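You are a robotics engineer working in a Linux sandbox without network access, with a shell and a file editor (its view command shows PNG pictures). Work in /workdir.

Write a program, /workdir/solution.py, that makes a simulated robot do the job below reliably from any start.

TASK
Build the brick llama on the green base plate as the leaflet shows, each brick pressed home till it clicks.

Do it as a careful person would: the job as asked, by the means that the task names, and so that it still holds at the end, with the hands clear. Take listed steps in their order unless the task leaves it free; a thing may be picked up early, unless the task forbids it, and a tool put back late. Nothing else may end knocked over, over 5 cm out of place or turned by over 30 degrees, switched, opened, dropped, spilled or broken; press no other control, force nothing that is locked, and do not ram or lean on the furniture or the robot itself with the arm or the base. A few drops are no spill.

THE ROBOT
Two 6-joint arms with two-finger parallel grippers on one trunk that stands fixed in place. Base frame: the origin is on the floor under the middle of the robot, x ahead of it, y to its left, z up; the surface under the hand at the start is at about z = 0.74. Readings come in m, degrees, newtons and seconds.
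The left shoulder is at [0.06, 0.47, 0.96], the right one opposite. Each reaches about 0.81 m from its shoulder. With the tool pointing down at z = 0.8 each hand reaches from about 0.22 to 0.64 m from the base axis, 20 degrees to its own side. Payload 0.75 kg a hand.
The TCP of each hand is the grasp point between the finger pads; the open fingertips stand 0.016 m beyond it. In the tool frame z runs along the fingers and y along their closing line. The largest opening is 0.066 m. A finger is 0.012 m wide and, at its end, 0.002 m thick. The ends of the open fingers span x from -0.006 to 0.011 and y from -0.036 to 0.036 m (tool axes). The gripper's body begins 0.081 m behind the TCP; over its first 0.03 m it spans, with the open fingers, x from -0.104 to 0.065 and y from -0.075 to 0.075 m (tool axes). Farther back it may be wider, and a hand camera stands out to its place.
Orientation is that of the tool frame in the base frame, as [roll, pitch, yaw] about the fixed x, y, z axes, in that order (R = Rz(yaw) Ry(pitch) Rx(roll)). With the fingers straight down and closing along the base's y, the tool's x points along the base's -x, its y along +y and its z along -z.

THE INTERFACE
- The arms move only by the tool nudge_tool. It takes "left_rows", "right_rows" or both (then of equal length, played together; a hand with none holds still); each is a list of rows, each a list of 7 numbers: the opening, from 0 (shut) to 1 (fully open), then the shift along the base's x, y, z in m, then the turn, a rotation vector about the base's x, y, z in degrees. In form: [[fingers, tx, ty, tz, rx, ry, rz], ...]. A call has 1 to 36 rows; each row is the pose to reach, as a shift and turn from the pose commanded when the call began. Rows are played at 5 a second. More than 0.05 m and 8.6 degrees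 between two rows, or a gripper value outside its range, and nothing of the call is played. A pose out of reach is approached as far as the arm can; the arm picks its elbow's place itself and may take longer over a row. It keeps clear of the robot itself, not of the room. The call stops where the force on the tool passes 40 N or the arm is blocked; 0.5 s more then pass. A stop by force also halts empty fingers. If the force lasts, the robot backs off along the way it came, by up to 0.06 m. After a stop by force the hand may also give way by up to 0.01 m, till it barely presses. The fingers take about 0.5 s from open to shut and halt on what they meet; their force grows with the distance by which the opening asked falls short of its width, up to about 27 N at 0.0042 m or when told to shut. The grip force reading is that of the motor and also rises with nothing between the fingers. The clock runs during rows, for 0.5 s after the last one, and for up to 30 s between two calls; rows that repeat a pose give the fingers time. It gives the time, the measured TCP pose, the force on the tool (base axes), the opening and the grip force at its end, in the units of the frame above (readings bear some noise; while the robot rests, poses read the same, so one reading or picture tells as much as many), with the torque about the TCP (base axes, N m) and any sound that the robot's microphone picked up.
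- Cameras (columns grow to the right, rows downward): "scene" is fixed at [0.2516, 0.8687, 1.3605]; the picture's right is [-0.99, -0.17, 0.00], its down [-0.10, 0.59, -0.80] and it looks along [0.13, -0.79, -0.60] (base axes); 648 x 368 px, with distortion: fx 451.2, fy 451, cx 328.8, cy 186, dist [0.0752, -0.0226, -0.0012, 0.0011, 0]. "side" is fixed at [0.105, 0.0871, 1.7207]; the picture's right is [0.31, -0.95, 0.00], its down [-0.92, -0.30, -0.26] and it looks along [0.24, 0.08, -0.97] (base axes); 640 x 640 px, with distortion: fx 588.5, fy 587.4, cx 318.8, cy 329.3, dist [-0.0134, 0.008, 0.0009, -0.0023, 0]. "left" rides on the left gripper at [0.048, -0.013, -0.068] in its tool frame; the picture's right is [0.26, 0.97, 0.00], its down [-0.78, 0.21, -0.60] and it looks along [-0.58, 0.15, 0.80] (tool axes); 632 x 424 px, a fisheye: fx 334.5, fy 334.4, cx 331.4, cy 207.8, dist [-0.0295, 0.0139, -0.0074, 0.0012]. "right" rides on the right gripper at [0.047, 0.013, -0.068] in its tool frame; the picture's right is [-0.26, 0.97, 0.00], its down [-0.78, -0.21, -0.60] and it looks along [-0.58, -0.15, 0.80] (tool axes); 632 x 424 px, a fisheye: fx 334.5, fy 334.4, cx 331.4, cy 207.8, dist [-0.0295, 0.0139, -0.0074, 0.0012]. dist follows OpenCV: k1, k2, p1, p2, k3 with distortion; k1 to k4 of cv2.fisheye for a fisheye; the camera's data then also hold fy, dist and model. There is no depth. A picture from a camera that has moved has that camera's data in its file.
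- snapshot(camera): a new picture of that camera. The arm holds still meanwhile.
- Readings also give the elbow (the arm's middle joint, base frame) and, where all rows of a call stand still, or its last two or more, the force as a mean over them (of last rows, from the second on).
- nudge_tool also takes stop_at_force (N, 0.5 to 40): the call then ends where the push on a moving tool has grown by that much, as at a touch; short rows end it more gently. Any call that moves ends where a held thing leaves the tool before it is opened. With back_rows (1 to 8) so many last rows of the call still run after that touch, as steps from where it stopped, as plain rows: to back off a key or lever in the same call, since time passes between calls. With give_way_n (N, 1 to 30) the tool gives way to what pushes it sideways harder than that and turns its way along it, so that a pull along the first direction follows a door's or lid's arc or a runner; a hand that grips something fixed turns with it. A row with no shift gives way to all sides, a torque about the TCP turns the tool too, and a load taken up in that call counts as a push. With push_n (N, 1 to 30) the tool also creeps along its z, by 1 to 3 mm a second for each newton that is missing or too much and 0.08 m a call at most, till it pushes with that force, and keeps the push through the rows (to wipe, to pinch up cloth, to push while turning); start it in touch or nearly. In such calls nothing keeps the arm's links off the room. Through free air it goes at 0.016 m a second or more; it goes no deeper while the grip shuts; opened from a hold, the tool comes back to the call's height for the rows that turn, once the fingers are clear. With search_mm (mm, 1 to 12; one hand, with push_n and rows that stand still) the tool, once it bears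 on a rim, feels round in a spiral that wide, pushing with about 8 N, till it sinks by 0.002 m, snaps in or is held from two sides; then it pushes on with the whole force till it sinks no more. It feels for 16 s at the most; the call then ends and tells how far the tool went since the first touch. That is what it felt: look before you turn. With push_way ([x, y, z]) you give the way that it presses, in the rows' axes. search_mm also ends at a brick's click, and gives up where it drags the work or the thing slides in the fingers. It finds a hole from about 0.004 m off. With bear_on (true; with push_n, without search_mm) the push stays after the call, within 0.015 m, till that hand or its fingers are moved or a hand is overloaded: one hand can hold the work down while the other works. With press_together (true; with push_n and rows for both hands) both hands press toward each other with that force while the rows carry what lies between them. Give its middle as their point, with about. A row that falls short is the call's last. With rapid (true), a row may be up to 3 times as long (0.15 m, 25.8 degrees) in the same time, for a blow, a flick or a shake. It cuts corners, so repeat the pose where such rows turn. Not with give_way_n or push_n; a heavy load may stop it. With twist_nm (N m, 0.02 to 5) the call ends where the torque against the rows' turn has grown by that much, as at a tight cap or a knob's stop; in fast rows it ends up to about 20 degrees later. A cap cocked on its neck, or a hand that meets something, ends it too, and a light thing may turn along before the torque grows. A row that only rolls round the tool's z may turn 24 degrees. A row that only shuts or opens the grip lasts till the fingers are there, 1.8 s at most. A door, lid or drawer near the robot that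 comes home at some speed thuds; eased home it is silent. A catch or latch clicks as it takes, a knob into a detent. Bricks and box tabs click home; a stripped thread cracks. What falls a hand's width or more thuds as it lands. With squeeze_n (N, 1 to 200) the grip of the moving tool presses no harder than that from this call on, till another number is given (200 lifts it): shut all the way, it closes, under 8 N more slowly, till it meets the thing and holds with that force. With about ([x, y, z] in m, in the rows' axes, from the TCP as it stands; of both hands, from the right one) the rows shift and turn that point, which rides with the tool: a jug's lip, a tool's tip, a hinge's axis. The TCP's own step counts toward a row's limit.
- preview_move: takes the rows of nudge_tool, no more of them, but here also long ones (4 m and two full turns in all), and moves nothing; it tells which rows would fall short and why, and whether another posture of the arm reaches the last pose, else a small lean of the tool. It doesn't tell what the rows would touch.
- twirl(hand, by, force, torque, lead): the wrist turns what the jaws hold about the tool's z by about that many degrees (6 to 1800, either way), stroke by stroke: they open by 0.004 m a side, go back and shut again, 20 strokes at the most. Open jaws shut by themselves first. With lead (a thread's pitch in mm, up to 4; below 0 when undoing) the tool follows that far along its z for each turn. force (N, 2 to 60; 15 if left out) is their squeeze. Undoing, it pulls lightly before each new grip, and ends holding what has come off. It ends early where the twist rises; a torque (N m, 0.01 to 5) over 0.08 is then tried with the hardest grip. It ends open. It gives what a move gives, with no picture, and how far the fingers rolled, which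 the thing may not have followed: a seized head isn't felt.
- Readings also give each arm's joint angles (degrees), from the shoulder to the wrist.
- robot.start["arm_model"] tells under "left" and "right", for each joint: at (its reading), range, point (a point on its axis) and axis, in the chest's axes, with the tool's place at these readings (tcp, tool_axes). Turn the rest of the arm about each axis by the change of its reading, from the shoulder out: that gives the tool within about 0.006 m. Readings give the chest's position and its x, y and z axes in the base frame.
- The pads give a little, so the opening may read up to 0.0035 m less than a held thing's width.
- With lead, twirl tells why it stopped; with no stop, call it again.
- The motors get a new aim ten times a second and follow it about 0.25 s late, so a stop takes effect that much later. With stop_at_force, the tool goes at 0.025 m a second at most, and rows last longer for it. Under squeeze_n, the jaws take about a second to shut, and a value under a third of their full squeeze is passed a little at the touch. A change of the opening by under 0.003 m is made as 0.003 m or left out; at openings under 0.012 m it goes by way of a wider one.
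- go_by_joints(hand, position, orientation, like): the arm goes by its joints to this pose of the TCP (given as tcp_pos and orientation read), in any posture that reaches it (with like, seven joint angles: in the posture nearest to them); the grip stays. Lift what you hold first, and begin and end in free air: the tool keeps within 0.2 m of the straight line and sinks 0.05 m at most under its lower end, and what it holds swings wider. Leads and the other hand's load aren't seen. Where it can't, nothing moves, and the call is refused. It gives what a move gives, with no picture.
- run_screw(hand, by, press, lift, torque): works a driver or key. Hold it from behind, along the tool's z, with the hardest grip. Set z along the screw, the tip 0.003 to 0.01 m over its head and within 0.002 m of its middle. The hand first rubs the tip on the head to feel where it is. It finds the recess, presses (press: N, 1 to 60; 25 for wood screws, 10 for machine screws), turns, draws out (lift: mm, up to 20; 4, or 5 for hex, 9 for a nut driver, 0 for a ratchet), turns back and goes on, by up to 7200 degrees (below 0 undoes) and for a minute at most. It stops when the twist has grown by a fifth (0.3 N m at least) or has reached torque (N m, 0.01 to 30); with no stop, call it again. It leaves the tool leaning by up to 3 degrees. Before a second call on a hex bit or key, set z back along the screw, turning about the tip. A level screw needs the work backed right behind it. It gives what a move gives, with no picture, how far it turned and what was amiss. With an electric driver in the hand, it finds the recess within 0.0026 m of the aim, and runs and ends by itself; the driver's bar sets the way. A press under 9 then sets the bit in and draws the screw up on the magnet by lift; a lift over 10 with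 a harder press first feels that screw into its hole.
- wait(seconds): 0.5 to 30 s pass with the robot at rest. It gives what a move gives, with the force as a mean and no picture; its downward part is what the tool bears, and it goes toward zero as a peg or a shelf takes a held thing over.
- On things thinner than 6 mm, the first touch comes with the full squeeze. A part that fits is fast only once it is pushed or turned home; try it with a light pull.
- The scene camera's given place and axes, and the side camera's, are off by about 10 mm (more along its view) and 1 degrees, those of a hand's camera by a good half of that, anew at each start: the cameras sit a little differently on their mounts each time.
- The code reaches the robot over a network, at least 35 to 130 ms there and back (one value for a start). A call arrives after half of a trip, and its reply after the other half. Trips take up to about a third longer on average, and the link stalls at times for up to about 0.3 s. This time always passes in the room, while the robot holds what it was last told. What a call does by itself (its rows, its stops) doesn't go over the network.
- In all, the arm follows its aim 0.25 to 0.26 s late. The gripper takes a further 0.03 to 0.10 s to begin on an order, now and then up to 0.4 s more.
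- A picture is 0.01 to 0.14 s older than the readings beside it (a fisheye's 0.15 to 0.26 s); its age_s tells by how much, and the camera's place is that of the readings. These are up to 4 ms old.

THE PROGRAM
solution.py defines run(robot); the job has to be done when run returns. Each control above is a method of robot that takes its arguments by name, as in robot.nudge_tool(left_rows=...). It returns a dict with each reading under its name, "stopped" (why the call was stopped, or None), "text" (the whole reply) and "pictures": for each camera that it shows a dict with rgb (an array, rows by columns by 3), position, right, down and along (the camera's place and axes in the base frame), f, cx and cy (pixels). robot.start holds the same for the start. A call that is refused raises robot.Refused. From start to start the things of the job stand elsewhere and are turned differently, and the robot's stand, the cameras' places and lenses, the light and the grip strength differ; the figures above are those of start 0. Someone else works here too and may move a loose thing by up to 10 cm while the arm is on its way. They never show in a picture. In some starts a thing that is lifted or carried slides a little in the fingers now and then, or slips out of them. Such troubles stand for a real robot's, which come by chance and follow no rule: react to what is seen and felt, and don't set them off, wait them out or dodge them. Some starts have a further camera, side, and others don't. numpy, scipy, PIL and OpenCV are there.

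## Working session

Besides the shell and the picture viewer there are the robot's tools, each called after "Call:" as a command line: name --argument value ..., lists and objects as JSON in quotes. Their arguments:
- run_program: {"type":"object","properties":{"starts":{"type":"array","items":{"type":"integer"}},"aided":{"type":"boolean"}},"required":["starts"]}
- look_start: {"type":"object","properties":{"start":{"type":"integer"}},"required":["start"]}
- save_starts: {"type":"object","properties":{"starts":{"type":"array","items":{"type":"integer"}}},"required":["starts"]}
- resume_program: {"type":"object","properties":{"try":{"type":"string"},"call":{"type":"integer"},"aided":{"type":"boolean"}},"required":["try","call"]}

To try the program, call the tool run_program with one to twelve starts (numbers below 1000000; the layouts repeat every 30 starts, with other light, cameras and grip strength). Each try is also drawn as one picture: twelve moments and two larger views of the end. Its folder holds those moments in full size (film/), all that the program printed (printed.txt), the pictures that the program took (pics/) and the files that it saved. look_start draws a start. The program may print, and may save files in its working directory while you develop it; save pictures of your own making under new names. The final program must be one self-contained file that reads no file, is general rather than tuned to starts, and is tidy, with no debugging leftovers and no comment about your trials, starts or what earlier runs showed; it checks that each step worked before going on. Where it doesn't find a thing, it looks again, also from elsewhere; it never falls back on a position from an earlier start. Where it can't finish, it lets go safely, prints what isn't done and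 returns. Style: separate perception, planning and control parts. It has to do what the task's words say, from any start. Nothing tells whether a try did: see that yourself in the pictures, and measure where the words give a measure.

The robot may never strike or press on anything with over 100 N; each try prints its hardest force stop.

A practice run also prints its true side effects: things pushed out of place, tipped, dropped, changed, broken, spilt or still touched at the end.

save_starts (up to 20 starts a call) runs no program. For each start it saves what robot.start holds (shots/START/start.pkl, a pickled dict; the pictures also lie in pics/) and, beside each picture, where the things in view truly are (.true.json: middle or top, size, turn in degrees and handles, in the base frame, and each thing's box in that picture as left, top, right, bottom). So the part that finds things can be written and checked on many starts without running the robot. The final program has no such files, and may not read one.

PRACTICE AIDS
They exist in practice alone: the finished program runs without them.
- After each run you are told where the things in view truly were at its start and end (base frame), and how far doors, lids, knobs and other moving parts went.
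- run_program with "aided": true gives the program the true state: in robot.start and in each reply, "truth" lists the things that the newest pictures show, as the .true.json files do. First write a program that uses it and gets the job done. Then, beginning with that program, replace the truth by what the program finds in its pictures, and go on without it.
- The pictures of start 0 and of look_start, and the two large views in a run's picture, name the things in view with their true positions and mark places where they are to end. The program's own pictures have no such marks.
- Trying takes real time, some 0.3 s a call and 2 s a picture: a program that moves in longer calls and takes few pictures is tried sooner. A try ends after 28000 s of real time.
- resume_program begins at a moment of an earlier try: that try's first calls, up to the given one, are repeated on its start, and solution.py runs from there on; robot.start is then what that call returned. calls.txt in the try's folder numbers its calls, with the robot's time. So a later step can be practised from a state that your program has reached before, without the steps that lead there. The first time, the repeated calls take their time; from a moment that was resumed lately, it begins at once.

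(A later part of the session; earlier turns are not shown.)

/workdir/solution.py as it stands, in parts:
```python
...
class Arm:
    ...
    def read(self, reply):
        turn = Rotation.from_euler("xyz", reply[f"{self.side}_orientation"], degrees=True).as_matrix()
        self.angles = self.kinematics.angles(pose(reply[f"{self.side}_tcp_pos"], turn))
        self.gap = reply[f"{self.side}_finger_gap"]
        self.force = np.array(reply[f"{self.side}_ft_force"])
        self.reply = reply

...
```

Call:
run_program --starts '[185,186,187,188,189,190,191,192,194,195,196,197]'

```text
start 185: the program ran to its end; ended at 786 s after 355 calls; force stops 0; side effects: none; picture: runs/062_start185/film.png
truly, at the start (base frame, m): green base plate middle [0.418, 0.088, 0.751], turned 180.0 degrees; brown two-by-two brick middle [0.568, 0.161, 0.758], turned 61.0 degrees; brown two-by-two brick middle [0.467, 0.205, 0.758], turned 67.0 degrees; white two-by-two brick middle [0.5, 0.016, 0.758], turned 109.0 degrees; white two-by-two brick middle [0.403, 0.166, 0.758], turned -135.0 degrees; white two-by-six brick middle [0.554, 0.342, 0.758], turned 88.0 degrees; white two-by-two sloped brick middle [0.644, 0.114, 0.758], turned -174.0 degrees; red two-by-two brick middle [0.355, 0.42, 0.755], turned 38.0 degrees; white two-by-three brick middle [0.423, -0.052, 0.758], turned -58.0 degrees; yellow round brick middle [0.326, 0.158, 0.758], turned -135.0 degrees; pink two-by-two brick middle [0.426, 0.408, 0.756], turned 31.0 degrees; white two-by-two brick middle [0.612, 0.339, 0.758], turned -132.0 degrees; beige two-by-three brick middle [0.348, -0.119, 0.755], turned -61.0 degrees; white two-by-two sloped brick middle [0.371, 0.245, 0.758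], turned -153.0 degrees; brown one-by-two brick middle [0.32, 0.295, 0.758], turned -116.0 degrees; folded teal t-shirt middle [0.505, -0.24, 0.771], turned -89.0 degrees
truly, at the end (base frame, m): green base plate middle [0.416, 0.09, 0.751], turned -180.0 degrees; brown two-by-two brick middle [0.464, 0.09, 0.764], turned 90.0 degrees; brown two-by-two brick middle [0.4, 0.09, 0.764], turned 0.0 degrees; white two-by-two brick middle [0.464, 0.09, 0.783], turned -90.0 degrees; white two-by-two brick middle [0.4, 0.09, 0.783], turned -180.0 degrees; white two-by-six brick middle [0.432, 0.09, 0.803], turned -180.0 degrees; white two-by-two sloped brick middle [0.368, 0.089, 0.899], turned -180.0 degrees; red two-by-two brick middle [0.432, 0.09, 0.822], turned 0.0 degrees; white two-by-three brick middle [0.392, 0.09, 0.822], turned -180.0 degrees; yellow round brick middle [0.432, 0.09, 0.841], turned -180.0 degrees; pink two-by-two brick middle [0.384, 0.09, 0.841], turned -90.0 degrees; white two-by-two brick middle [0.384, 0.09, 0.86], turned -180.0 degrees; beige two-by-three brick middle [0.376, 0.09, 0.879], turned -180.0 degrees; white two-by-two sloped brick middle [0.464, 0.09, 0.822], turned 0.0 degrees; brown one-by-two brick middle [0.392, 0.09, 0.898], turned -89.0 degrees; tennis ball middle [0.487, 0.537, 0.778], turned 88.0 degrees
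The llama is built.

start 186: the program ran to its end; ended at 915 s after 427 calls; force stops 0; side effects: none; picture: runs/062_start186/film.png
truly, at the start (base frame, m): green base plate middle [0.501, 0.021, 0.751], turned 154.0 degrees; brown two-by-two brick middle [0.368, -0.217, 0.758], turned -85.0 degrees; brown two-by-two brick middle [0.595, -0.092, 0.758], turned 111.0 degrees; white two-by-two brick middle [0.287, -0.244, 0.758], turned 112.0 degrees; white two-by-two brick middle [0.335, 0.018, 0.758], turned -158.0 degrees; white two-by-six brick middle [0.575, 0.171, 0.758], turned 139.0 degrees; white two-by-two sloped brick middle [0.478, 0.206, 0.758], turned -44.0 degrees; red two-by-two brick middle [0.351, 0.239, 0.758], turned 106.0 degrees; white two-by-three brick middle [0.512, -0.129, 0.758], turned -132.0 degrees; yellow round brick middle [0.378, 0.093, 0.758], turned -119.0 degrees; pink two-by-two brick middle [0.291, 0.16, 0.758], turned -106.0 degrees; white two-by-two brick middle [0.353, -0.098, 0.758], turned 132.0 degrees; beige two-by-three brick middle [0.275, 0.016, 0.758], turned -95.0 degrees; white two-by-two sloped brick middle [0.322, 0.083, 0.758], turned -8.0 degrees; brown one-by-two brick middle [0.398, 0.268, 0.755], turned 111.0 degrees; tennis ball middle [0.536, 0.344, 0.778], turned 78.0 degrees
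truly, at the end (base frame, m): green base plate middle [0.439, 0.126, 0.751], turned 120.0 degrees; brown two-by-two brick middle [0.431, 0.14, 0.764], turned -60.0 degrees; brown two-by-two brick middle [0.463, 0.084, 0.764], turned 120.0 degrees; white two-by-two brick middle [0.422, 0.154, 0.86], turned -150.0 degrees; white two-by-two brick middle [0.43, 0.14, 0.783], turned -150.0 degrees; white two-by-six brick middle [0.446, 0.112, 0.802], turned 120.0 degrees; white two-by-two sloped brick middle [0.414, 0.167, 0.898], turned 120.0 degrees; red two-by-two brick middle [0.446, 0.112, 0.822], turned 120.0 degrees; white two-by-three brick middle [0.426, 0.147, 0.822], turned 120.0 degrees; yellow round brick middle [0.446, 0.112, 0.841], turned 30.0 degrees; pink two-by-two brick middle [0.422, 0.154, 0.841], turned -150.0 degrees; white two-by-two brick middle [0.463, 0.084, 0.783], turned 120.0 degrees; beige two-by-three brick middle [0.418, 0.161, 0.879], turned -60.0 degrees; white two-by-two sloped brick middle [0.462, 0.084, 0.822], turned -60.0 degrees; brown one-by-two brick middle [0.426, 0.147, 0.899], turned 30.0 degrees; folded teal t-shirt middle [0.455, -0.39, 0.771], turned -89.0 degrees
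truly, parts that move: linen box right latch turns from 0 (shut) to 120 (open) degrees: 118 at the start, 118 to 118 on the way, 118 at the end
The llama is built.

start 187: the program ran to its end; ended at 904 s after 402 calls; force stops 0; side effects: none; picture: runs/062_start187/film.png
truly, at the start (base frame, m): green base plate middle [0.443, 0.099, 0.751], turned -90.0 degrees; brown two-by-two brick middle [0.533, -0.017, 0.758], turned -17.0 degrees; brown two-by-two brick middle [0.571, -0.142, 0.758], turned -87.0 degrees; white two-by-two brick middle [0.326, 0.112, 0.758], turned 178.0 degrees; white two-by-two brick middle [0.553, 0.046, 0.758], turned -175.0 degrees; white two-by-six brick middle [0.501, 0.223, 0.758], turned -19.0 degrees; white two-by-two sloped brick middle [0.546, 0.137, 0.758], turned -118.0 degrees; red two-by-two brick middle [0.537, 0.311, 0.758], turned 178.0 degrees; white two-by-three brick middle [0.384, -0.114, 0.758], turned -111.0 degrees; yellow round brick middle [0.446, -0.12, 0.758], turned 22.0 degrees; pink two-by-two brick middle [0.324, 0.168, 0.758], turned -178.0 degrees; white two-by-two brick middle [0.274, 0.115, 0.758], turned -64.0 degrees; beige two-by-three brick middle [0.307, -0.095, 0.758], turned -116.0 degrees; white two-by-two sloped brick middle [0.411, 0.271, 0.758], turned -146.0 degrees; brown one-by-two brick middle [0.373, 0.348, 0.758], turned 36.0 degrees; folded teal t-shirt middle [0.455, -0.29, 0.771], turned -89.0 degrees
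truly, at the end (base frame, m): green base plate middle [0.443, 0.097, 0.751], turned -91.0 degrees; brown two-by-two brick middle [0.443, 0.049, 0.764], turned -91.0 degrees; brown two-by-two brick middle [0.444, 0.113, 0.764], turned 89.0 degrees; white two-by-two brick middle [0.444, 0.113, 0.783], turned -91.0 degrees; white two-by-two brick middle [0.444, 0.129, 0.86], turned -91.0 degrees; white two-by-six brick middle [0.443, 0.081, 0.803], turned -91.0 degrees; white two-by-two sloped brick middle [0.444, 0.145, 0.898], turned 89.0 degrees; red two-by-two brick middle [0.443, 0.081, 0.822], turned 179.0 degrees; white two-by-three brick middle [0.444, 0.121, 0.822], turned -91.0 degrees; yellow round brick middle [0.443, 0.081, 0.841], turned 179.0 degrees; pink two-by-two brick middle [0.444, 0.129, 0.841], turned -91.0 degrees; white two-by-two brick middle [0.443, 0.049, 0.783], turned -91.0 degrees; beige two-by-three brick middle [0.444, 0.137, 0.879], turned 89.0 degrees; white two-by-two sloped brick middle [0.443, 0.049, 0.822], turned -91.0 degrees; brown one-by-two brick middle [0.444, 0.121, 0.899], turned -1.0 degrees; tennis ball middle [0.463, 0.421, 0.778], turned 92.0 degrees
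The llama is built.

start 188: the program ran to its end; ended at 780 s after 356 calls; force stops 0; side effects: none; picture: runs/062_start188/film.png
truly, at the start (base frame, m): green base plate middle [0.519, 0.193, 0.751], turned -78.0 degrees; brown two-by-two brick middle [0.509, 0.033, 0.758], turned 1.0 degrees; brown two-by-two brick middle [0.445, -0.087, 0.758], turned -117.0 degrees; white two-by-two brick middle [0.583, 0.026, 0.758], turned 1.0 degrees; white two-by-two brick middle [0.346, -0.069, 0.758], turned 61.0 degrees; white two-by-six brick middle [0.32, 0.104, 0.758], turned -157.0 degrees; white two-by-two sloped brick middle [0.414, 0.15, 0.758], turned -28.0 degrees; red two-by-two brick middle [0.486, 0.404, 0.757], turned -145.0 degrees; white two-by-three brick middle [0.424, 0.074, 0.758], turned -131.0 degrees; yellow round brick middle [0.415, 0.294, 0.758], turned -137.0 degrees; pink two-by-two brick middle [0.602, 0.211, 0.758], turned 147.0 degrees; white two-by-two brick middle [0.495, 0.315, 0.758], turned -164.0 degrees; beige two-by-three brick middle [0.354, 0.231, 0.758], turned 15.0 degrees; white two-by-two sloped brick middle [0.596, 0.147, 0.758], turned 85.0 degrees; brown one-by-two brick middle [0.323, 0.419, 0.752], turned 23.0 degrees; tennis ball middle [0.444, 0.538, 0.778], turned 94.0 degrees
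truly, at the end (base frame, m): green base plate middle [0.519, 0.196, 0.751], turned -79.0 degrees; brown two-by-two brick middle [0.516, 0.212, 0.764], turned 101.0 degrees; brown two-by-two brick middle [0.528, 0.149, 0.764], turned -169.0 degrees; white two-by-two brick middle [0.512, 0.228, 0.86], turned 11.0 degrees; white two-by-two brick middle [0.516, 0.212, 0.783], turned -79.0 degrees; white two-by-six brick middle [0.522, 0.18, 0.803], turned 101.0 degrees; white two-by-two sloped brick middle [0.527, 0.149, 0.822], turned -79.0 degrees; red two-by-two brick middle [0.521, 0.18, 0.822], turned -79.0 degrees; white two-by-three brick middle [0.514, 0.22, 0.822], turned -79.0 degrees; yellow round brick middle [0.521, 0.18, 0.841], turned -79.0 degrees; pink two-by-two brick middle [0.512, 0.228, 0.841], turned 11.0 degrees; white two-by-two brick middle [0.528, 0.149, 0.783], turned 101.0 degrees; beige two-by-three brick middle [0.511, 0.236, 0.879], turned -79.0 degrees; white two-by-two sloped brick middle [0.509, 0.243, 0.899], turned 100.0 degrees; brown one-by-two brick middle [0.513, 0.22, 0.899], turned 10.0 degrees; tennis ball middle [0.444, 0.538, 0.778], turned 94.0 degrees
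The llama is built.

start 189: the program ran to its end; ended at 916 s after 424 calls; force stops 0; side effects: none; picture: runs/062_start189/film.png
truly, at the start (base frame, m): green base plate middle [0.589, 0.12, 0.751], turned 5.0 degrees; brown two-by-two brick middle [0.624, 0.037, 0.758], turned -107.0 degrees; brown two-by-two brick middle [0.32, -0.083, 0.758], turned 1.0 degrees; white two-by-two brick middle [0.332, 0.035, 0.758], turned -51.0 degrees; white two-by-two brick middle [0.5, -0.11, 0.758], turned 126.0 degrees; white two-by-six brick middle [0.421, 0.366, 0.756], turned -166.0 degrees; white two-by-two sloped brick middle [0.488, 0.219, 0.758], turned 37.0 degrees; red two-by-two brick middle [0.414, 0.128, 0.758], turned -77.0 degrees; white two-by-three brick middle [0.469, 0.138, 0.758], turned 76.0 degrees; yellow round brick middle [0.553, -0.021, 0.758], turned -54.0 degrees; pink two-by-two brick middle [0.517, 0.3, 0.758], turned 157.0 degrees; white two-by-two brick middle [0.431, -0.026, 0.758], turned -2.0 degrees; beige two-by-three brick middle [0.607, -0.126, 0.758], turned 97.0 degrees; white two-by-two sloped brick middle [0.326, 0.208, 0.758], turned -44.0 degrees; brown one-by-two brick middle [0.328, 0.117, 0.758], turned 76.0 degrees; folded teal t-shirt middle [0.505, -0.29, 0.771], turned -89.0 degrees
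truly, at the end (base frame, m): green base plate middle [0.386, 0.233, 0.751], turned -74.0 degrees; brown two-by-two brick middle [0.399, 0.187, 0.764], turned 106.0 degrees; brown two-by-two brick middle [0.382, 0.248, 0.764], turned 16.0 degrees; white two-by-two brick middle [0.399, 0.187, 0.783], turned -74.0 degrees; white two-by-two brick middle [0.377, 0.264, 0.86], turned 106.0 degrees; white two-by-six brick middle [0.391, 0.218, 0.803], turned 106.0 degrees; white two-by-two sloped brick middle [0.399, 0.187, 0.822], turned -74.0 degrees; red two-by-two brick middle [0.39, 0.218, 0.822], turned -74.0 degrees; white two-by-three brick middle [0.379, 0.256, 0.822], turned 106.0 degrees; yellow round brick middle [0.391, 0.218, 0.841], turned -74.0 degrees; pink two-by-two brick middle [0.377, 0.264, 0.841], turned 106.0 degrees; white two-by-two brick middle [0.382, 0.248, 0.783], turned 16.0 degrees; beige two-by-three brick middle [0.375, 0.272, 0.879], turned 106.0 degrees; white two-by-two sloped brick middle [0.373, 0.279, 0.899], turned 107.0 degrees; brown one-by-two brick middle [0.38, 0.256, 0.899], turned 16.0 degrees; tennis ball middle [0.584, 0.475, 0.778], turned 88.0 degrees
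Mishap: the fingers do not get round the brick.
The llama is built.

start 190: the program ran to its end; ended at 847 s after 376 calls; force stops 0; side effects: none; picture: runs/062_start190/film.png
truly, at the start (base frame, m): green base plate middle [0.428, 0.106, 0.751], turned 56.0 degrees; brown two-by-two brick middle [0.429, -0.026, 0.758], turned 92.0 degrees; brown two-by-two brick middle [0.339, -0.131, 0.758], turned 40.0 degrees; white two-by-two brick middle [0.562, -0.059, 0.758], turned -144.0 degrees; white two-by-two brick middle [0.619, -0.023, 0.758], turned -132.0 degrees; white two-by-six brick middle [0.358, 0.36, 0.757], turned -88.0 degrees; white two-by-two sloped brick middle [0.595, 0.202, 0.758], turned -81.0 degrees; red two-by-two brick middle [0.58, 0.147, 0.758], turned 132.0 degrees; white two-by-three brick middle [0.449, -0.125, 0.758], turned 125.0 degrees; yellow round brick middle [0.567, -0.138, 0.758], turned 140.0 degrees; pink two-by-two brick middle [0.48, 0.263, 0.758], turned -4.0 degrees; white two-by-two brick middle [0.37, 0.238, 0.758], turned -91.0 degrees; beige two-by-three brick middle [0.559, 0.075, 0.758], turned 143.0 degrees; white two-by-two sloped brick middle [0.622, 0.31, 0.758], turned -116.0 degrees; brown one-by-two brick middle [0.327, 0.2, 0.758], turned 110.0 degrees; folded teal t-shirt middle [0.505, -0.29, 0.771], turned -89.0 degrees
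truly, at the end (base frame, m): green base plate middle [0.428, 0.107, 0.751], turned 57.0 degrees; brown two-by-two brick middle [0.436, 0.121, 0.764], turned 147.0 degrees; brown two-by-two brick middle [0.401, 0.067, 0.764], turned 57.0 degrees; white two-by-two brick middle [0.436, 0.121, 0.783], turned -123.0 degrees; white two-by-two brick middle [0.445, 0.135, 0.86], turned -33.0 degrees; white two-by-six brick middle [0.419, 0.094, 0.803], turned -123.0 degrees; white two-by-two sloped brick middle [0.454, 0.148, 0.899], turned 57.0 degrees; red two-by-two brick middle [0.419, 0.094, 0.822], turned 147.0 degrees; white two-by-three brick middle [0.441, 0.128, 0.822], turned -123.0 degrees; yellow round brick middle [0.419, 0.094, 0.841], turned 147.0 degrees; pink two-by-two brick middle [0.445, 0.135, 0.841], turned -33.0 degrees; white two-by-two brick middle [0.401, 0.067, 0.783], turned -123.0 degrees; beige two-by-three brick middle [0.449, 0.141, 0.879], turned 57.0 degrees; white two-by-two sloped brick middle [0.401, 0.067, 0.822], turned -123.0 degrees; brown one-by-two brick middle [0.441, 0.128, 0.899], turned 147.0 degrees; folded teal t-shirt middle [0.505, -0.29, 0.771], turned -89.0 degrees
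The llama is built.

start 191: the program ran to its end; ended at 905 s after 407 calls; force stops 0; side effects: none; picture: runs/062_start191/film.png
truly, at the start (base frame, m): green base plate middle [0.472, 0.032, 0.751], turned -2.0 degrees; brown two-by-two brick middle [0.574, 0.208, 0.758], turned -130.0 degrees; brown two-by-two brick middle [0.328, -0.013, 0.758], turned 170.0 degrees; white two-by-two brick middle [0.475, -0.087, 0.758], turned 73.0 degrees; white two-by-two brick middle [0.341, 0.071, 0.758], turned -101.0 degrees; white two-by-six brick middle [0.62, 0.316, 0.758], turned 76.0 degrees; white two-by-two sloped brick middle [0.538, 0.13, 0.758], turned -153.0 degrees; red two-by-two brick middle [0.373, 0.213, 0.758], turned -65.0 degrees; white two-by-three brick middle [0.302, -0.136, 0.757], turned -13.0 degrees; yellow round brick middle [0.615, -0.05, 0.758], turned -112.0 degrees; pink two-by-two brick middle [0.508, 0.315, 0.758], turned 75.0 degrees; white two-by-two brick middle [0.378, 0.36, 0.758], turned -23.0 degrees; beige two-by-three brick middle [0.565, -0.115, 0.758], turned -139.0 degrees; white two-by-two sloped brick middle [0.448, 0.296, 0.758], turned -34.0 degrees; brown one-by-two brick middle [0.311, 0.305, 0.758], turned 75.0 degrees; folded teal t-shirt middle [0.455, -0.29, 0.771], turned -89.0 degrees
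truly, at the end (base frame, m): green base plate middle [0.448, 0.127, 0.751], turned 61.0 degrees; brown two-by-two brick middle [0.472, 0.168, 0.764], turned -119.0 degrees; brown two-by-two brick middle [0.44, 0.113, 0.764], turned -119.0 degrees; white two-by-two brick middle [0.431, 0.098, 0.86], turned -119.0 degrees; white two-by-two brick middle [0.44, 0.113, 0.783], turned -119.0 degrees; white two-by-six brick middle [0.456, 0.141, 0.803], turned 61.0 degrees; white two-by-two sloped brick middle [0.423, 0.084, 0.898], turned -119.0 degrees; red two-by-two brick middle [0.456, 0.141, 0.822], turned -29.0 degrees; white two-by-three brick middle [0.436, 0.106, 0.822], turned 61.0 degrees; yellow round brick middle [0.455, 0.141, 0.841], turned -30.0 degrees; pink two-by-two brick middle [0.432, 0.098, 0.841], turned 61.0 degrees; white two-by-two brick middle [0.471, 0.168, 0.783], turned -29.0 degrees; beige two-by-three brick middle [0.427, 0.091, 0.879], turned 61.0 degrees; white two-by-two sloped brick middle [0.471, 0.168, 0.822], turned 61.0 degrees; brown one-by-two brick middle [0.435, 0.105, 0.899], turned 151.0 degrees; tennis ball middle [0.542, 0.447, 0.778], turned 88.0 degrees
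The llama is built.

start 192: the program ran to its end; ended at 867 s after 399 calls; force stops 0; side effects: none; picture: runs/062_start192/film.png
truly, at the start (base frame, m): green base plate middle [0.486, 0.106, 0.751], turned -117.0 degrees; brown two-by-two brick middle [0.288, 0.005, 0.758], turned -142.0 degrees; brown two-by-two brick middle [0.419, -0.047, 0.758], turned 118.0 degrees; white two-by-two brick middle [0.371, 0.064, 0.758], turned 70.0 degrees; white two-by-two brick middle [0.355, 0.006, 0.758], turned -83.0 degrees; white two-by-six brick middle [0.501, 0.284, 0.758], turned 43.0 degrees; white two-by-two sloped brick middle [0.314, 0.21, 0.758], turned -14.0 degrees; red two-by-two brick middle [0.587, 0.192, 0.758], turned -69.0 degrees; white two-by-three brick middle [0.547, -0.113, 0.758], turned -137.0 degrees; yellow round brick middle [0.282, -0.138, 0.756], turned -175.0 degrees; pink two-by-two brick middle [0.33, 0.366, 0.758], turned -120.0 degrees; white two-by-two brick middle [0.349, 0.272, 0.758], turned 99.0 degrees; beige two-by-three brick middle [0.591, 0.108, 0.758], turned 64.0 degrees; white two-by-two sloped brick middle [0.281, 0.088, 0.758], turned 25.0 degrees; brown one-by-two brick middle [0.411, 0.314, 0.758], turned -139.0 degrees; tennis ball middle [0.427, 0.478, 0.778], turned 73.0 degrees
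truly, at the end (base frame, m): green base plate middle [0.489, 0.105, 0.751], turned -117.0 degrees; brown two-by-two brick middle [0.496, 0.12, 0.764], turned -117.0 degrees; brown two-by-two brick middle [0.467, 0.062, 0.764], turned 153.0 degrees; white two-by-two brick middle [0.496, 0.12, 0.783], turned 63.0 degrees; white two-by-two brick middle [0.503, 0.134, 0.86], turned -27.0 degrees; white two-by-six brick middle [0.481, 0.091, 0.803], turned -117.0 degrees; white two-by-two sloped brick middle [0.467, 0.063, 0.822], turned -117.0 degrees; red two-by-two brick middle [0.481, 0.091, 0.822], turned -27.0 degrees; white two-by-three brick middle [0.499, 0.127, 0.822], turned 63.0 degrees; yellow round brick middle [0.481, 0.091, 0.841], turned -27.0 degrees; pink two-by-two brick middle [0.503, 0.134, 0.841], turned -117.0 degrees; white two-by-two brick middle [0.467, 0.062, 0.783], turned 153.0 degrees; beige two-by-three brick middle [0.506, 0.141, 0.879], turned 63.0 degrees; white two-by-two sloped brick middle [0.51, 0.149, 0.899], turned 63.0 degrees; brown one-by-two brick middle [0.499, 0.127, 0.899], turned 153.0 degrees; tennis ball middle [0.427, 0.478, 0.778], turned 73.0 degrees
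The llama is built.

start 194: the program ran to its end; ended at 874 s after 373 calls; force stops 0; side effects: none; picture: runs/062_start194/film.png
truly, at the start (base frame, m): green base plate middle [0.439, 0.006, 0.751], turned -88.0 degrees; brown two-by-two brick middle [0.307, 0.017, 0.758], turned -95.0 degrees; brown two-by-two brick middle [0.289, -0.13, 0.758], turned 138.0 degrees; white two-by-two brick middle [0.36, 0.058, 0.758], turned 21.0 degrees; white two-by-two brick middle [0.348, -0.187, 0.758], turned 171.0 degrees; white two-by-six brick middle [0.355, 0.258, 0.757], turned 76.0 degrees; white two-by-two sloped brick middle [0.586, -0.066, 0.758], turned -117.0 degrees; red two-by-two brick middle [0.276, 0.206, 0.758], turned 160.0 degrees; white two-by-three brick middle [0.51, -0.124, 0.758], turned -101.0 degrees; yellow round brick middle [0.576, 0.104, 0.758], turned 18.0 degrees; pink two-by-two brick middle [0.478, 0.216, 0.758], turned 66.0 degrees; white two-by-two brick middle [0.539, 0.008, 0.758], turned 114.0 degrees; beige two-by-three brick middle [0.361, -0.038, 0.758], turned 167.0 degrees; white two-by-two sloped brick middle [0.415, 0.114, 0.758], turned -88.0 degrees; brown one-by-two brick middle [0.449, 0.161, 0.758], turned -95.0 degrees; tennis ball middle [0.523, 0.35, 0.778], turned 113.0 degrees
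truly, at the end (base frame, m): green base plate middle [0.441, 0.007, 0.751], turned -88.0 degrees; brown two-by-two brick middle [0.439, 0.055, 0.764], turned -88.0 degrees; brown two-by-two brick middle [0.441, -0.009, 0.764], turned -178.0 degrees; white two-by-two brick middle [0.439, 0.055, 0.783], turned 2.0 degrees; white two-by-two brick middle [0.441, -0.009, 0.783], turned 2.0 degrees; white two-by-six brick middle [0.44, 0.023, 0.802], turned -88.0 degrees; white two-by-two sloped brick middle [0.442, -0.041, 0.899], turned -88.0 degrees; red two-by-two brick middle [0.44, 0.023, 0.822], turned -178.0 degrees; white two-by-three brick middle [0.441, -0.017, 0.822], turned -88.0 degrees; yellow round brick middle [0.44, 0.023, 0.841], turned 2.0 degrees; pink two-by-two brick middle [0.441, -0.025, 0.841], turned 2.0 degrees; white two-by-two brick middle [0.441, -0.025, 0.86], turned -88.0 degrees; beige two-by-three brick middle [0.442, -0.033, 0.879], turned -88.0 degrees; white two-by-two sloped brick middle [0.439, 0.055, 0.822], turned 92.0 degrees; brown one-by-two brick middle [0.441, -0.017, 0.898], turned -178.0 degrees; folded teal t-shirt middle [0.455, -0.39, 0.771], turned -89.0 degrees
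truly, parts that move: linen box right latch turns from 0 (shut) to 120 (open) degrees: 118 at the start, 118 to 118 on the way, 118 at the end
The llama is built.

start 195: the program ran to its end; ended at 741 s after 339 calls; force stops 0; side effects: none; picture: runs/062_start195/film.png
truly, at the start (base frame, m): green base plate middle [0.506, 0.158, 0.751], turned -19.0 degrees; brown two-by-two brick middle [0.448, -0.051, 0.758], turned 105.0 degrees; brown two-by-two brick middle [0.386, 0.011, 0.758], turned -123.0 degrees; white two-by-two brick middle [0.499, 0.025, 0.758], turned 95.0 degrees; white two-by-two brick middle [0.343, 0.253, 0.758], turned 63.0 degrees; white two-by-six brick middle [0.558, 0.311, 0.758], turned 147.0 degrees; white two-by-two sloped brick middle [0.568, 0.04, 0.758], turned 40.0 degrees; red two-by-two brick middle [0.277, 0.177, 0.758], turned -58.0 degrees; white two-by-three brick middle [0.549, -0.065, 0.758], turned -58.0 degrees; yellow round brick middle [0.317, 0.075, 0.758], turned -2.0 degrees; pink two-by-two brick middle [0.443, 0.327, 0.758], turned 133.0 degrees; white two-by-two brick middle [0.372, 0.104, 0.758], turned 69.0 degrees; beige two-by-three brick middle [0.327, -0.086, 0.758], turned 158.0 degrees; white two-by-two sloped brick middle [0.511, 0.408, 0.756], turned -31.0 degrees; brown one-by-two brick middle [0.275, 0.312, 0.758], turned -102.0 degrees; folded teal t-shirt middle [0.455, -0.24, 0.771], turned -89.0 degrees
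truly, at the end (base frame, m): green base plate middle [0.507, 0.159, 0.751], turned -18.0 degrees; brown two-by-two brick middle [0.553, 0.144, 0.764], turned 162.0 degrees; brown two-by-two brick middle [0.492, 0.164, 0.764], turned -108.0 degrees; white two-by-two brick middle [0.476, 0.169, 0.86], turned 162.0 degrees; white two-by-two brick middle [0.553, 0.144, 0.783], turned 72.0 degrees; white two-by-six brick middle [0.522, 0.154, 0.803], turned 162.0 degrees; white two-by-two sloped brick middle [0.461, 0.173, 0.898], turned 162.0 degrees; red two-by-two brick middle [0.522, 0.154, 0.822], turned -18.0 degrees; white two-by-three brick middle [0.484, 0.166, 0.822], turned -18.0 degrees; yellow round brick middle [0.522, 0.154, 0.841], turned 72.0 degrees; pink two-by-two brick middle [0.476, 0.169, 0.841], turned 162.0 degrees; white two-by-two brick middle [0.492, 0.164, 0.783], turned 72.0 degrees; beige two-by-three brick middle [0.468, 0.171, 0.879], turned -18.0 degrees; white two-by-two sloped brick middle [0.553, 0.144, 0.822], turned -18.0 degrees; brown one-by-two brick middle [0.483, 0.166, 0.899], turned -108.0 degrees; tennis ball middle [0.441, 0.514, 0.778], turned 89.0 degrees
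The llama is built.

start 196: the program ran to its end; ended at 948 s after 397 calls; force stops 0; side effects: none; picture: runs/062_start196/film.png
truly, at the start (base frame, m): green base plate middle [0.565, 0.032, 0.751], turned 65.0 degrees; brown two-by-two brick middle [0.281, 0.153, 0.758], turned 165.0 degrees; brown two-by-two brick middle [0.277, -0.077, 0.758], turned -50.0 degrees; white two-by-two brick middle [0.4, -0.023, 0.758], turned -56.0 degrees; white two-by-two brick middle [0.506, -0.1, 0.758], turned 21.0 degrees; white two-by-six brick middle [0.596, 0.202, 0.758], turned -53.0 degrees; white two-by-two sloped brick middle [0.435, 0.201, 0.758], turned 48.0 degrees; red two-by-two brick middle [0.338, 0.257, 0.756], turned 151.0 degrees; white two-by-three brick middle [0.436, -0.081, 0.758], turned -166.0 degrees; yellow round brick middle [0.344, 0.198, 0.758], turned -2.0 degrees; pink two-by-two brick middle [0.462, 0.036, 0.758], turned 41.0 degrees; white two-by-two brick middle [0.29, 0.096, 0.758], turned 15.0 degrees; beige two-by-three brick middle [0.599, -0.2, 0.758], turned -13.0 degrees; white two-by-two sloped brick middle [0.294, 0.044, 0.758], turned -82.0 degrees; brown one-by-two brick middle [0.465, 0.105, 0.758], turned 173.0 degrees; folded teal t-shirt middle [0.455, -0.39, 0.771], turned -89.0 degrees
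truly, at the end (base frame, m): green base plate middle [0.389, 0.068, 0.751], turned 76.0 degrees; brown two-by-two brick middle [0.393, 0.083, 0.764], turned -14.0 degrees; brown two-by-two brick middle [0.377, 0.021, 0.764], turned -14.0 degrees; white two-by-two brick middle [0.393, 0.084, 0.783], turned 166.0 degrees; white two-by-two brick middle [0.396, 0.099, 0.86], turned 166.0 degrees; white two-by-six brick middle [0.385, 0.053, 0.802], turned 76.0 degrees; white two-by-two sloped brick middle [0.4, 0.114, 0.899], turned 76.0 degrees; red two-by-two brick middle [0.385, 0.053, 0.822], turned 166.0 degrees; white two-by-three brick middle [0.394, 0.091, 0.822], turned -104.0 degrees; yellow round brick middle [0.385, 0.053, 0.841], turned -14.0 degrees; pink two-by-two brick middle [0.396, 0.099, 0.841], turned 76.0 degrees; white two-by-two brick middle [0.377, 0.021, 0.783], turned 76.0 degrees; beige two-by-three brick middle [0.398, 0.107, 0.879], turned 76.0 degrees; white two-by-two sloped brick middle [0.377, 0.022, 0.822], turned -104.0 degrees; brown one-by-two brick middle [0.394, 0.091, 0.899], turned 166.0 degrees; folded teal t-shirt middle [0.455, -0.39, 0.771], turned -89.0 degrees
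truly, parts that move: linen box right latch turns from 0 (shut) to 120 (open) degrees: 118 at the start, 118 to 118 on the way, 118 at the end
The llama is built.

start 197: the program ran to its end; ended at 949 s after 410 calls; force stops 0; side effects: none; picture: runs/062_start197/film.png
truly, at the start (base frame, m): green base plate middle [0.577, 0.052, 0.751], turned 26.0 degrees; brown two-by-two brick middle [0.335, 0.201, 0.758], turned 165.0 degrees; brown two-by-two brick middle [0.497, -0.132, 0.758], turned 67.0 degrees; white two-by-two brick middle [0.555, -0.115, 0.758], turned -152.0 degrees; white two-by-two brick middle [0.426, 0.028, 0.758], turned -74.0 degrees; white two-by-six brick middle [0.611, 0.172, 0.758], turned 24.0 degrees; white two-by-two sloped brick middle [0.407, 0.142, 0.758], turned -127.0 degrees; red two-by-two brick middle [0.515, 0.214, 0.758], turned -24.0 degrees; white two-by-three brick middle [0.631, -0.141, 0.758], turned 118.0 degrees; yellow round brick middle [0.485, -0.046, 0.758], turned 74.0 degrees; pink two-by-two brick middle [0.431, -0.058, 0.758], turned 153.0 degrees; white two-by-two brick middle [0.348, 0.006, 0.758], turned -74.0 degrees; beige two-by-three brick middle [0.371, -0.115, 0.758], turned -154.0 degrees; white two-by-two sloped brick middle [0.356, 0.312, 0.758], turned 22.0 degrees; brown one-by-two brick middle [0.456, 0.086, 0.758], turned 72.0 degrees; folded teal t-shirt middle [0.455, -0.34, 0.771], turned -89.0 degrees
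truly, at the end (base frame, m): green base plate middle [0.396, 0.113, 0.751], turned -119.0 degrees; brown two-by-two brick middle [0.404, 0.127, 0.764], turned 151.0 degrees; brown two-by-two brick middle [0.373, 0.071, 0.764], turned 61.0 degrees; white two-by-two brick middle [0.411, 0.141, 0.86], turned -119.0 degrees; white two-by-two brick middle [0.404, 0.127, 0.783], turned -29.0 degrees; white two-by-six brick middle [0.388, 0.099, 0.803], turned 61.0 degrees; white two-by-two sloped brick middle [0.419, 0.155, 0.899], turned 61.0 degrees; red two-by-two brick middle [0.388, 0.099, 0.822], turned -29.0 degrees; white two-by-three brick middle [0.407, 0.134, 0.822], turned -119.0 degrees; yellow round brick middle [0.388, 0.099, 0.841], turned 151.0 degrees; pink two-by-two brick middle [0.411, 0.141, 0.841], turned -29.0 degrees; white two-by-two brick middle [0.373, 0.071, 0.783], turned -29.0 degrees; beige two-by-three brick middle [0.415, 0.148, 0.879], turned -119.0 degrees; white two-by-two sloped brick middle [0.373, 0.071, 0.822], turned -119.0 degrees; brown one-by-two brick middle [0.407, 0.134, 0.899], turned -29.0 degrees; tennis ball middle [0.468, 0.423, 0.778], turned 87.0 degrees
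The llama is built.
```

```bash
cd /workdir && cmp solution.py dev/cand_061.py && echo same && python3 -c "import ast;ast.parse(open('solution.py').read());print('ok')" && wc -l solution.py && ls runs | tail -14 && grep -nE "open\(|np\.load|pickle|truth|imwrite|\.save\(" solution.py | head -20
```

```text
same
ok
2514 solution.py
061_start183
061_start184
062_start185
062_start186
062_start187
062_start188
062_start189
062_start190
062_start191
062_start192
062_start194
062_start195
062_start196
062_start197
```

```bash
cd /workdir && for d in runs/062_start*; do echo "== $d"; cat $d/printed.txt | head -10; done; ls runs/062_start189
```

```text
== runs/062_start185
The llama is built.
== runs/062_start186
The llama is built.
== runs/062_start187
The llama is built.
== runs/062_start188
The llama is built.
== runs/062_start189
Mishap: the fingers do not get round the brick.
The llama is built.
== runs/062_start190
The llama is built.
== runs/062_start191
The llama is built.
== runs/062_start192
The llama is built.
== runs/062_start194
The llama is built.
== runs/062_start195
The llama is built.
== runs/062_start196
The llama is built.
== runs/062_start197
The llama is built.
calls.txt
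film
film.png
pics
printed.txt
solution.py
```

View /workdir/runs/062_start189/film.png

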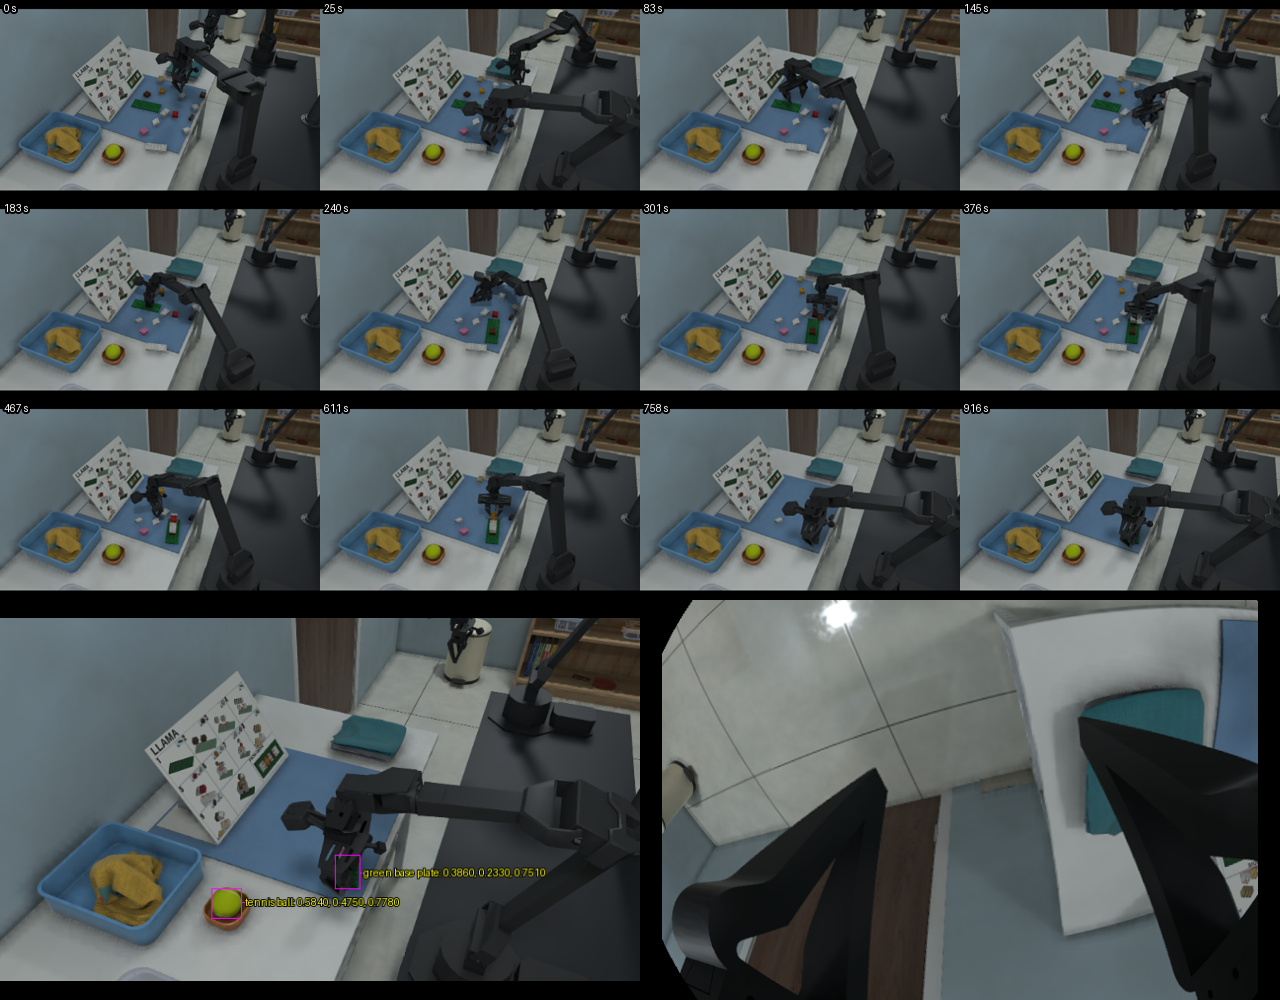

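```bash
cd /workdir && sed -n 1,60p solution.py && grep -n "^# ---\|^# ===\|^class \|^def run" solution.py
```

```text
"""Builds the brick llama of the leaflet on the green base plate.

Both hand cameras first survey the table, which also calibrates the arms. A planner then chooses one move at a time:
add the next brick, bring a brick within easy reach, set a fallen one upright, or carry the plate to a handier place.
Each brick is aligned with its studs by sight and pressed until it clicks; after a mishap the table is looked over anew.

The file has five parts: geometry, the kit, perception, planning and control.
Poses are 4x4 matrices; lengths are in metres and angles in radians.
"""
import copy
import re
from collections import Counter
from contextlib import suppress
from dataclasses import dataclass, field, replace
from functools import lru_cache
from itertools import chain, islice

import cv2
import numpy as np
from scipy.optimize import least_squares
from scipy.spatial import ConvexHull, KDTree
from scipy.spatial.transform import Rotation

# =============================================================================
# Geometry
# =============================================================================

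MM = 0.001
DEG = np.pi / 180
UP = np.array([0.0, 0.0, 1.0])


def rot(vector):
    return cv2.Rodrigues(np.asarray(vector, float))[0]


def rotvec(matrix):
    return Rotation.from_matrix(matrix[:3, :3]).as_rotvec()


def pose(position=(0, 0, 0), turn=(0, 0, 0)):
    """A pose from a position and a rotation vector or matrix."""
    result = np.eye(4)
    result[:3, :3] = turn if np.ndim(turn) == 2 else rot(turn)
    result[:3, 3] = position
    return result


def flat_pose(x, y, z, yaw):
    return pose((x, y, z), (0, 0, yaw))


def flat_poses(rows):
    """A stack of poses from rows of x, y, z and yaw."""
    result = np.tile(np.eye(4), (len(rows), 1, 1))
    result[:, :3, :3] = Rotation.from_rotvec(rows[:, 3:] * UP).as_matrix()
    result[:, :3, 3] = rows[:, :3]
    return result


24:# =============================================================================
26:# =============================================================================
137:class Kinematics:
217:# =============================================================================
219:# =============================================================================
238:class Outline:
280:class Shape:
372:class Kind:
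385:class Step:
476:# =============================================================================
478:# =============================================================================
480:# ----- Pictures and edge fitting -----
542:class Picture:
629:class Fit:
729:# ----- Finding bricks -----
735:class Overhead:
827:class Thing:
1004:# ----- Calibration -----
1006:class Eye:
1029:class Shot:
1103:# ----- The scene -----
1115:class Scene:
1271:# =============================================================================
1273:# =============================================================================
1287:class Room:
1351:class Grasp:
1487:class Move:
1506:class Planner:
1787:# =============================================================================
1789:# =============================================================================
1791:class Mishap(Exception):
1795:class Ear:
1818:class Arm:
1974:class Load:
1996:class Builder:
2509:def run(robot):
```

```bash
cd /workdir && tail -8 runs/062_start189/calls.txt | cut -c1-260; sed -n 2425,2514p solution.py
```

```text
417 896.5 s nudge_tool
418 897.7 s nudge_tool
419 899.7 s nudge_tool
420 906.1 s nudge_tool
421 906.1 s snapshot
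422 910.5 s nudge_tool
423 910.6 s snapshot
424 916.0 s nudge_tool
        except Mishap:
            if not self.all_fast(step):
                raise
        room = Room(scene)
        scene.built.append(step)
        self.release(room)

    def carry_out(self, move):
        self.use(move.side)
        self.trouble_spot = move.place[:3, 3]
        if move.brick is None:
            self.carry_plate(move)
        elif self.pick(move):
            if move.step:
                self.attach(move.step)
            else:
                self.put_down(move.goal)

    def recover(self):
        """Gets the working hand free and empty after a mishap."""
        arm, scene = self.arm, self.scene
        if self.load and not self.holds():
            self.trouble_spot, self.load = arm.tool[:3, 3], None
        if self.load is None:
            arm.grip(max(arm.opening, arm.gap + 6 * MM))
        if Room(scene).clearance(arm.kinematics, arm.tool, arm.gap, self.load and self.load.points()) < 25 * MM:
            arm.straight(raised(arm.tool, PLACE_HOVER))
        arm.find_aim()
        if self.load and len(self.load.parts) > 1:
            self.lower_load()
        elif self.load:
            if not scene.plate_seen:
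                self.sweep(lambda: scene.plate_seen)
            self.lay_aside()

    def inspect(self):
        """Looks at the finished llama from two sides, and takes steps back whose bricks are not on it."""
        scene = self.scene
        pictures = [self.look_at(raised(scene.plate, 0.07)[:3, 3], heading * DEG) for heading in (-40, 40)]
        absent = [set(scene.absent(picture)) for picture in pictures if picture is not None]
        while absent and all(scene.built[-1] in steps for steps in absent):
            print(f"The {scene.built.pop().kind} is not on the llama.")
            self.ear.fast = len(scene.built)

    def build(self):
        """Makes move after move till the llama stands, or till looking again has long been in vain."""
        troubled, move, patience = False, None, SWEEPS_IN_VAIN
        for _ in range(MOST_MOVES):
            try:
                if troubled:
                    self.recover()
                troubled, move = False, None
                if not self.surveyed:
                    self.survey()
                if not self.scene.to_do:
                    self.inspect()
                if not self.scene.to_do:
                    return
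                self.search()
                move = self.planner.next_move()
                if move is None:
                    self.sweep(lambda: False)
                else:
                    self.carry_out(move)
                    patience = self.sweeps + SWEEPS_IN_VAIN
            except Mishap as mishap:
                print(f"Mishap: {mishap}.")
                if move and not troubled:
                    self.planner.failures.append((move.side, move.approach))
                troubled = True
            if self.sweeps >= patience:
                return

    def withdraw(self):
        """Lays down what may still be held and takes both hands away from the work."""
        for way_to_let_go in (self.recover, self.lower_load):
            with suppress(Mishap):
                if self.load:
                    way_to_let_go()
        for side in 2 * sorted(self.arms, key=lambda side: side != self.arm.side):
            with suppress(Mishap):
                self.park(side)


def run(robot):
    builder = Builder(robot)
    builder.build()
    builder.withdraw()
    left = builder.scene.to_do
    print("Not built: " + ", ".join(str(step.kind) for step in left) if left else "The llama is built.")
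```

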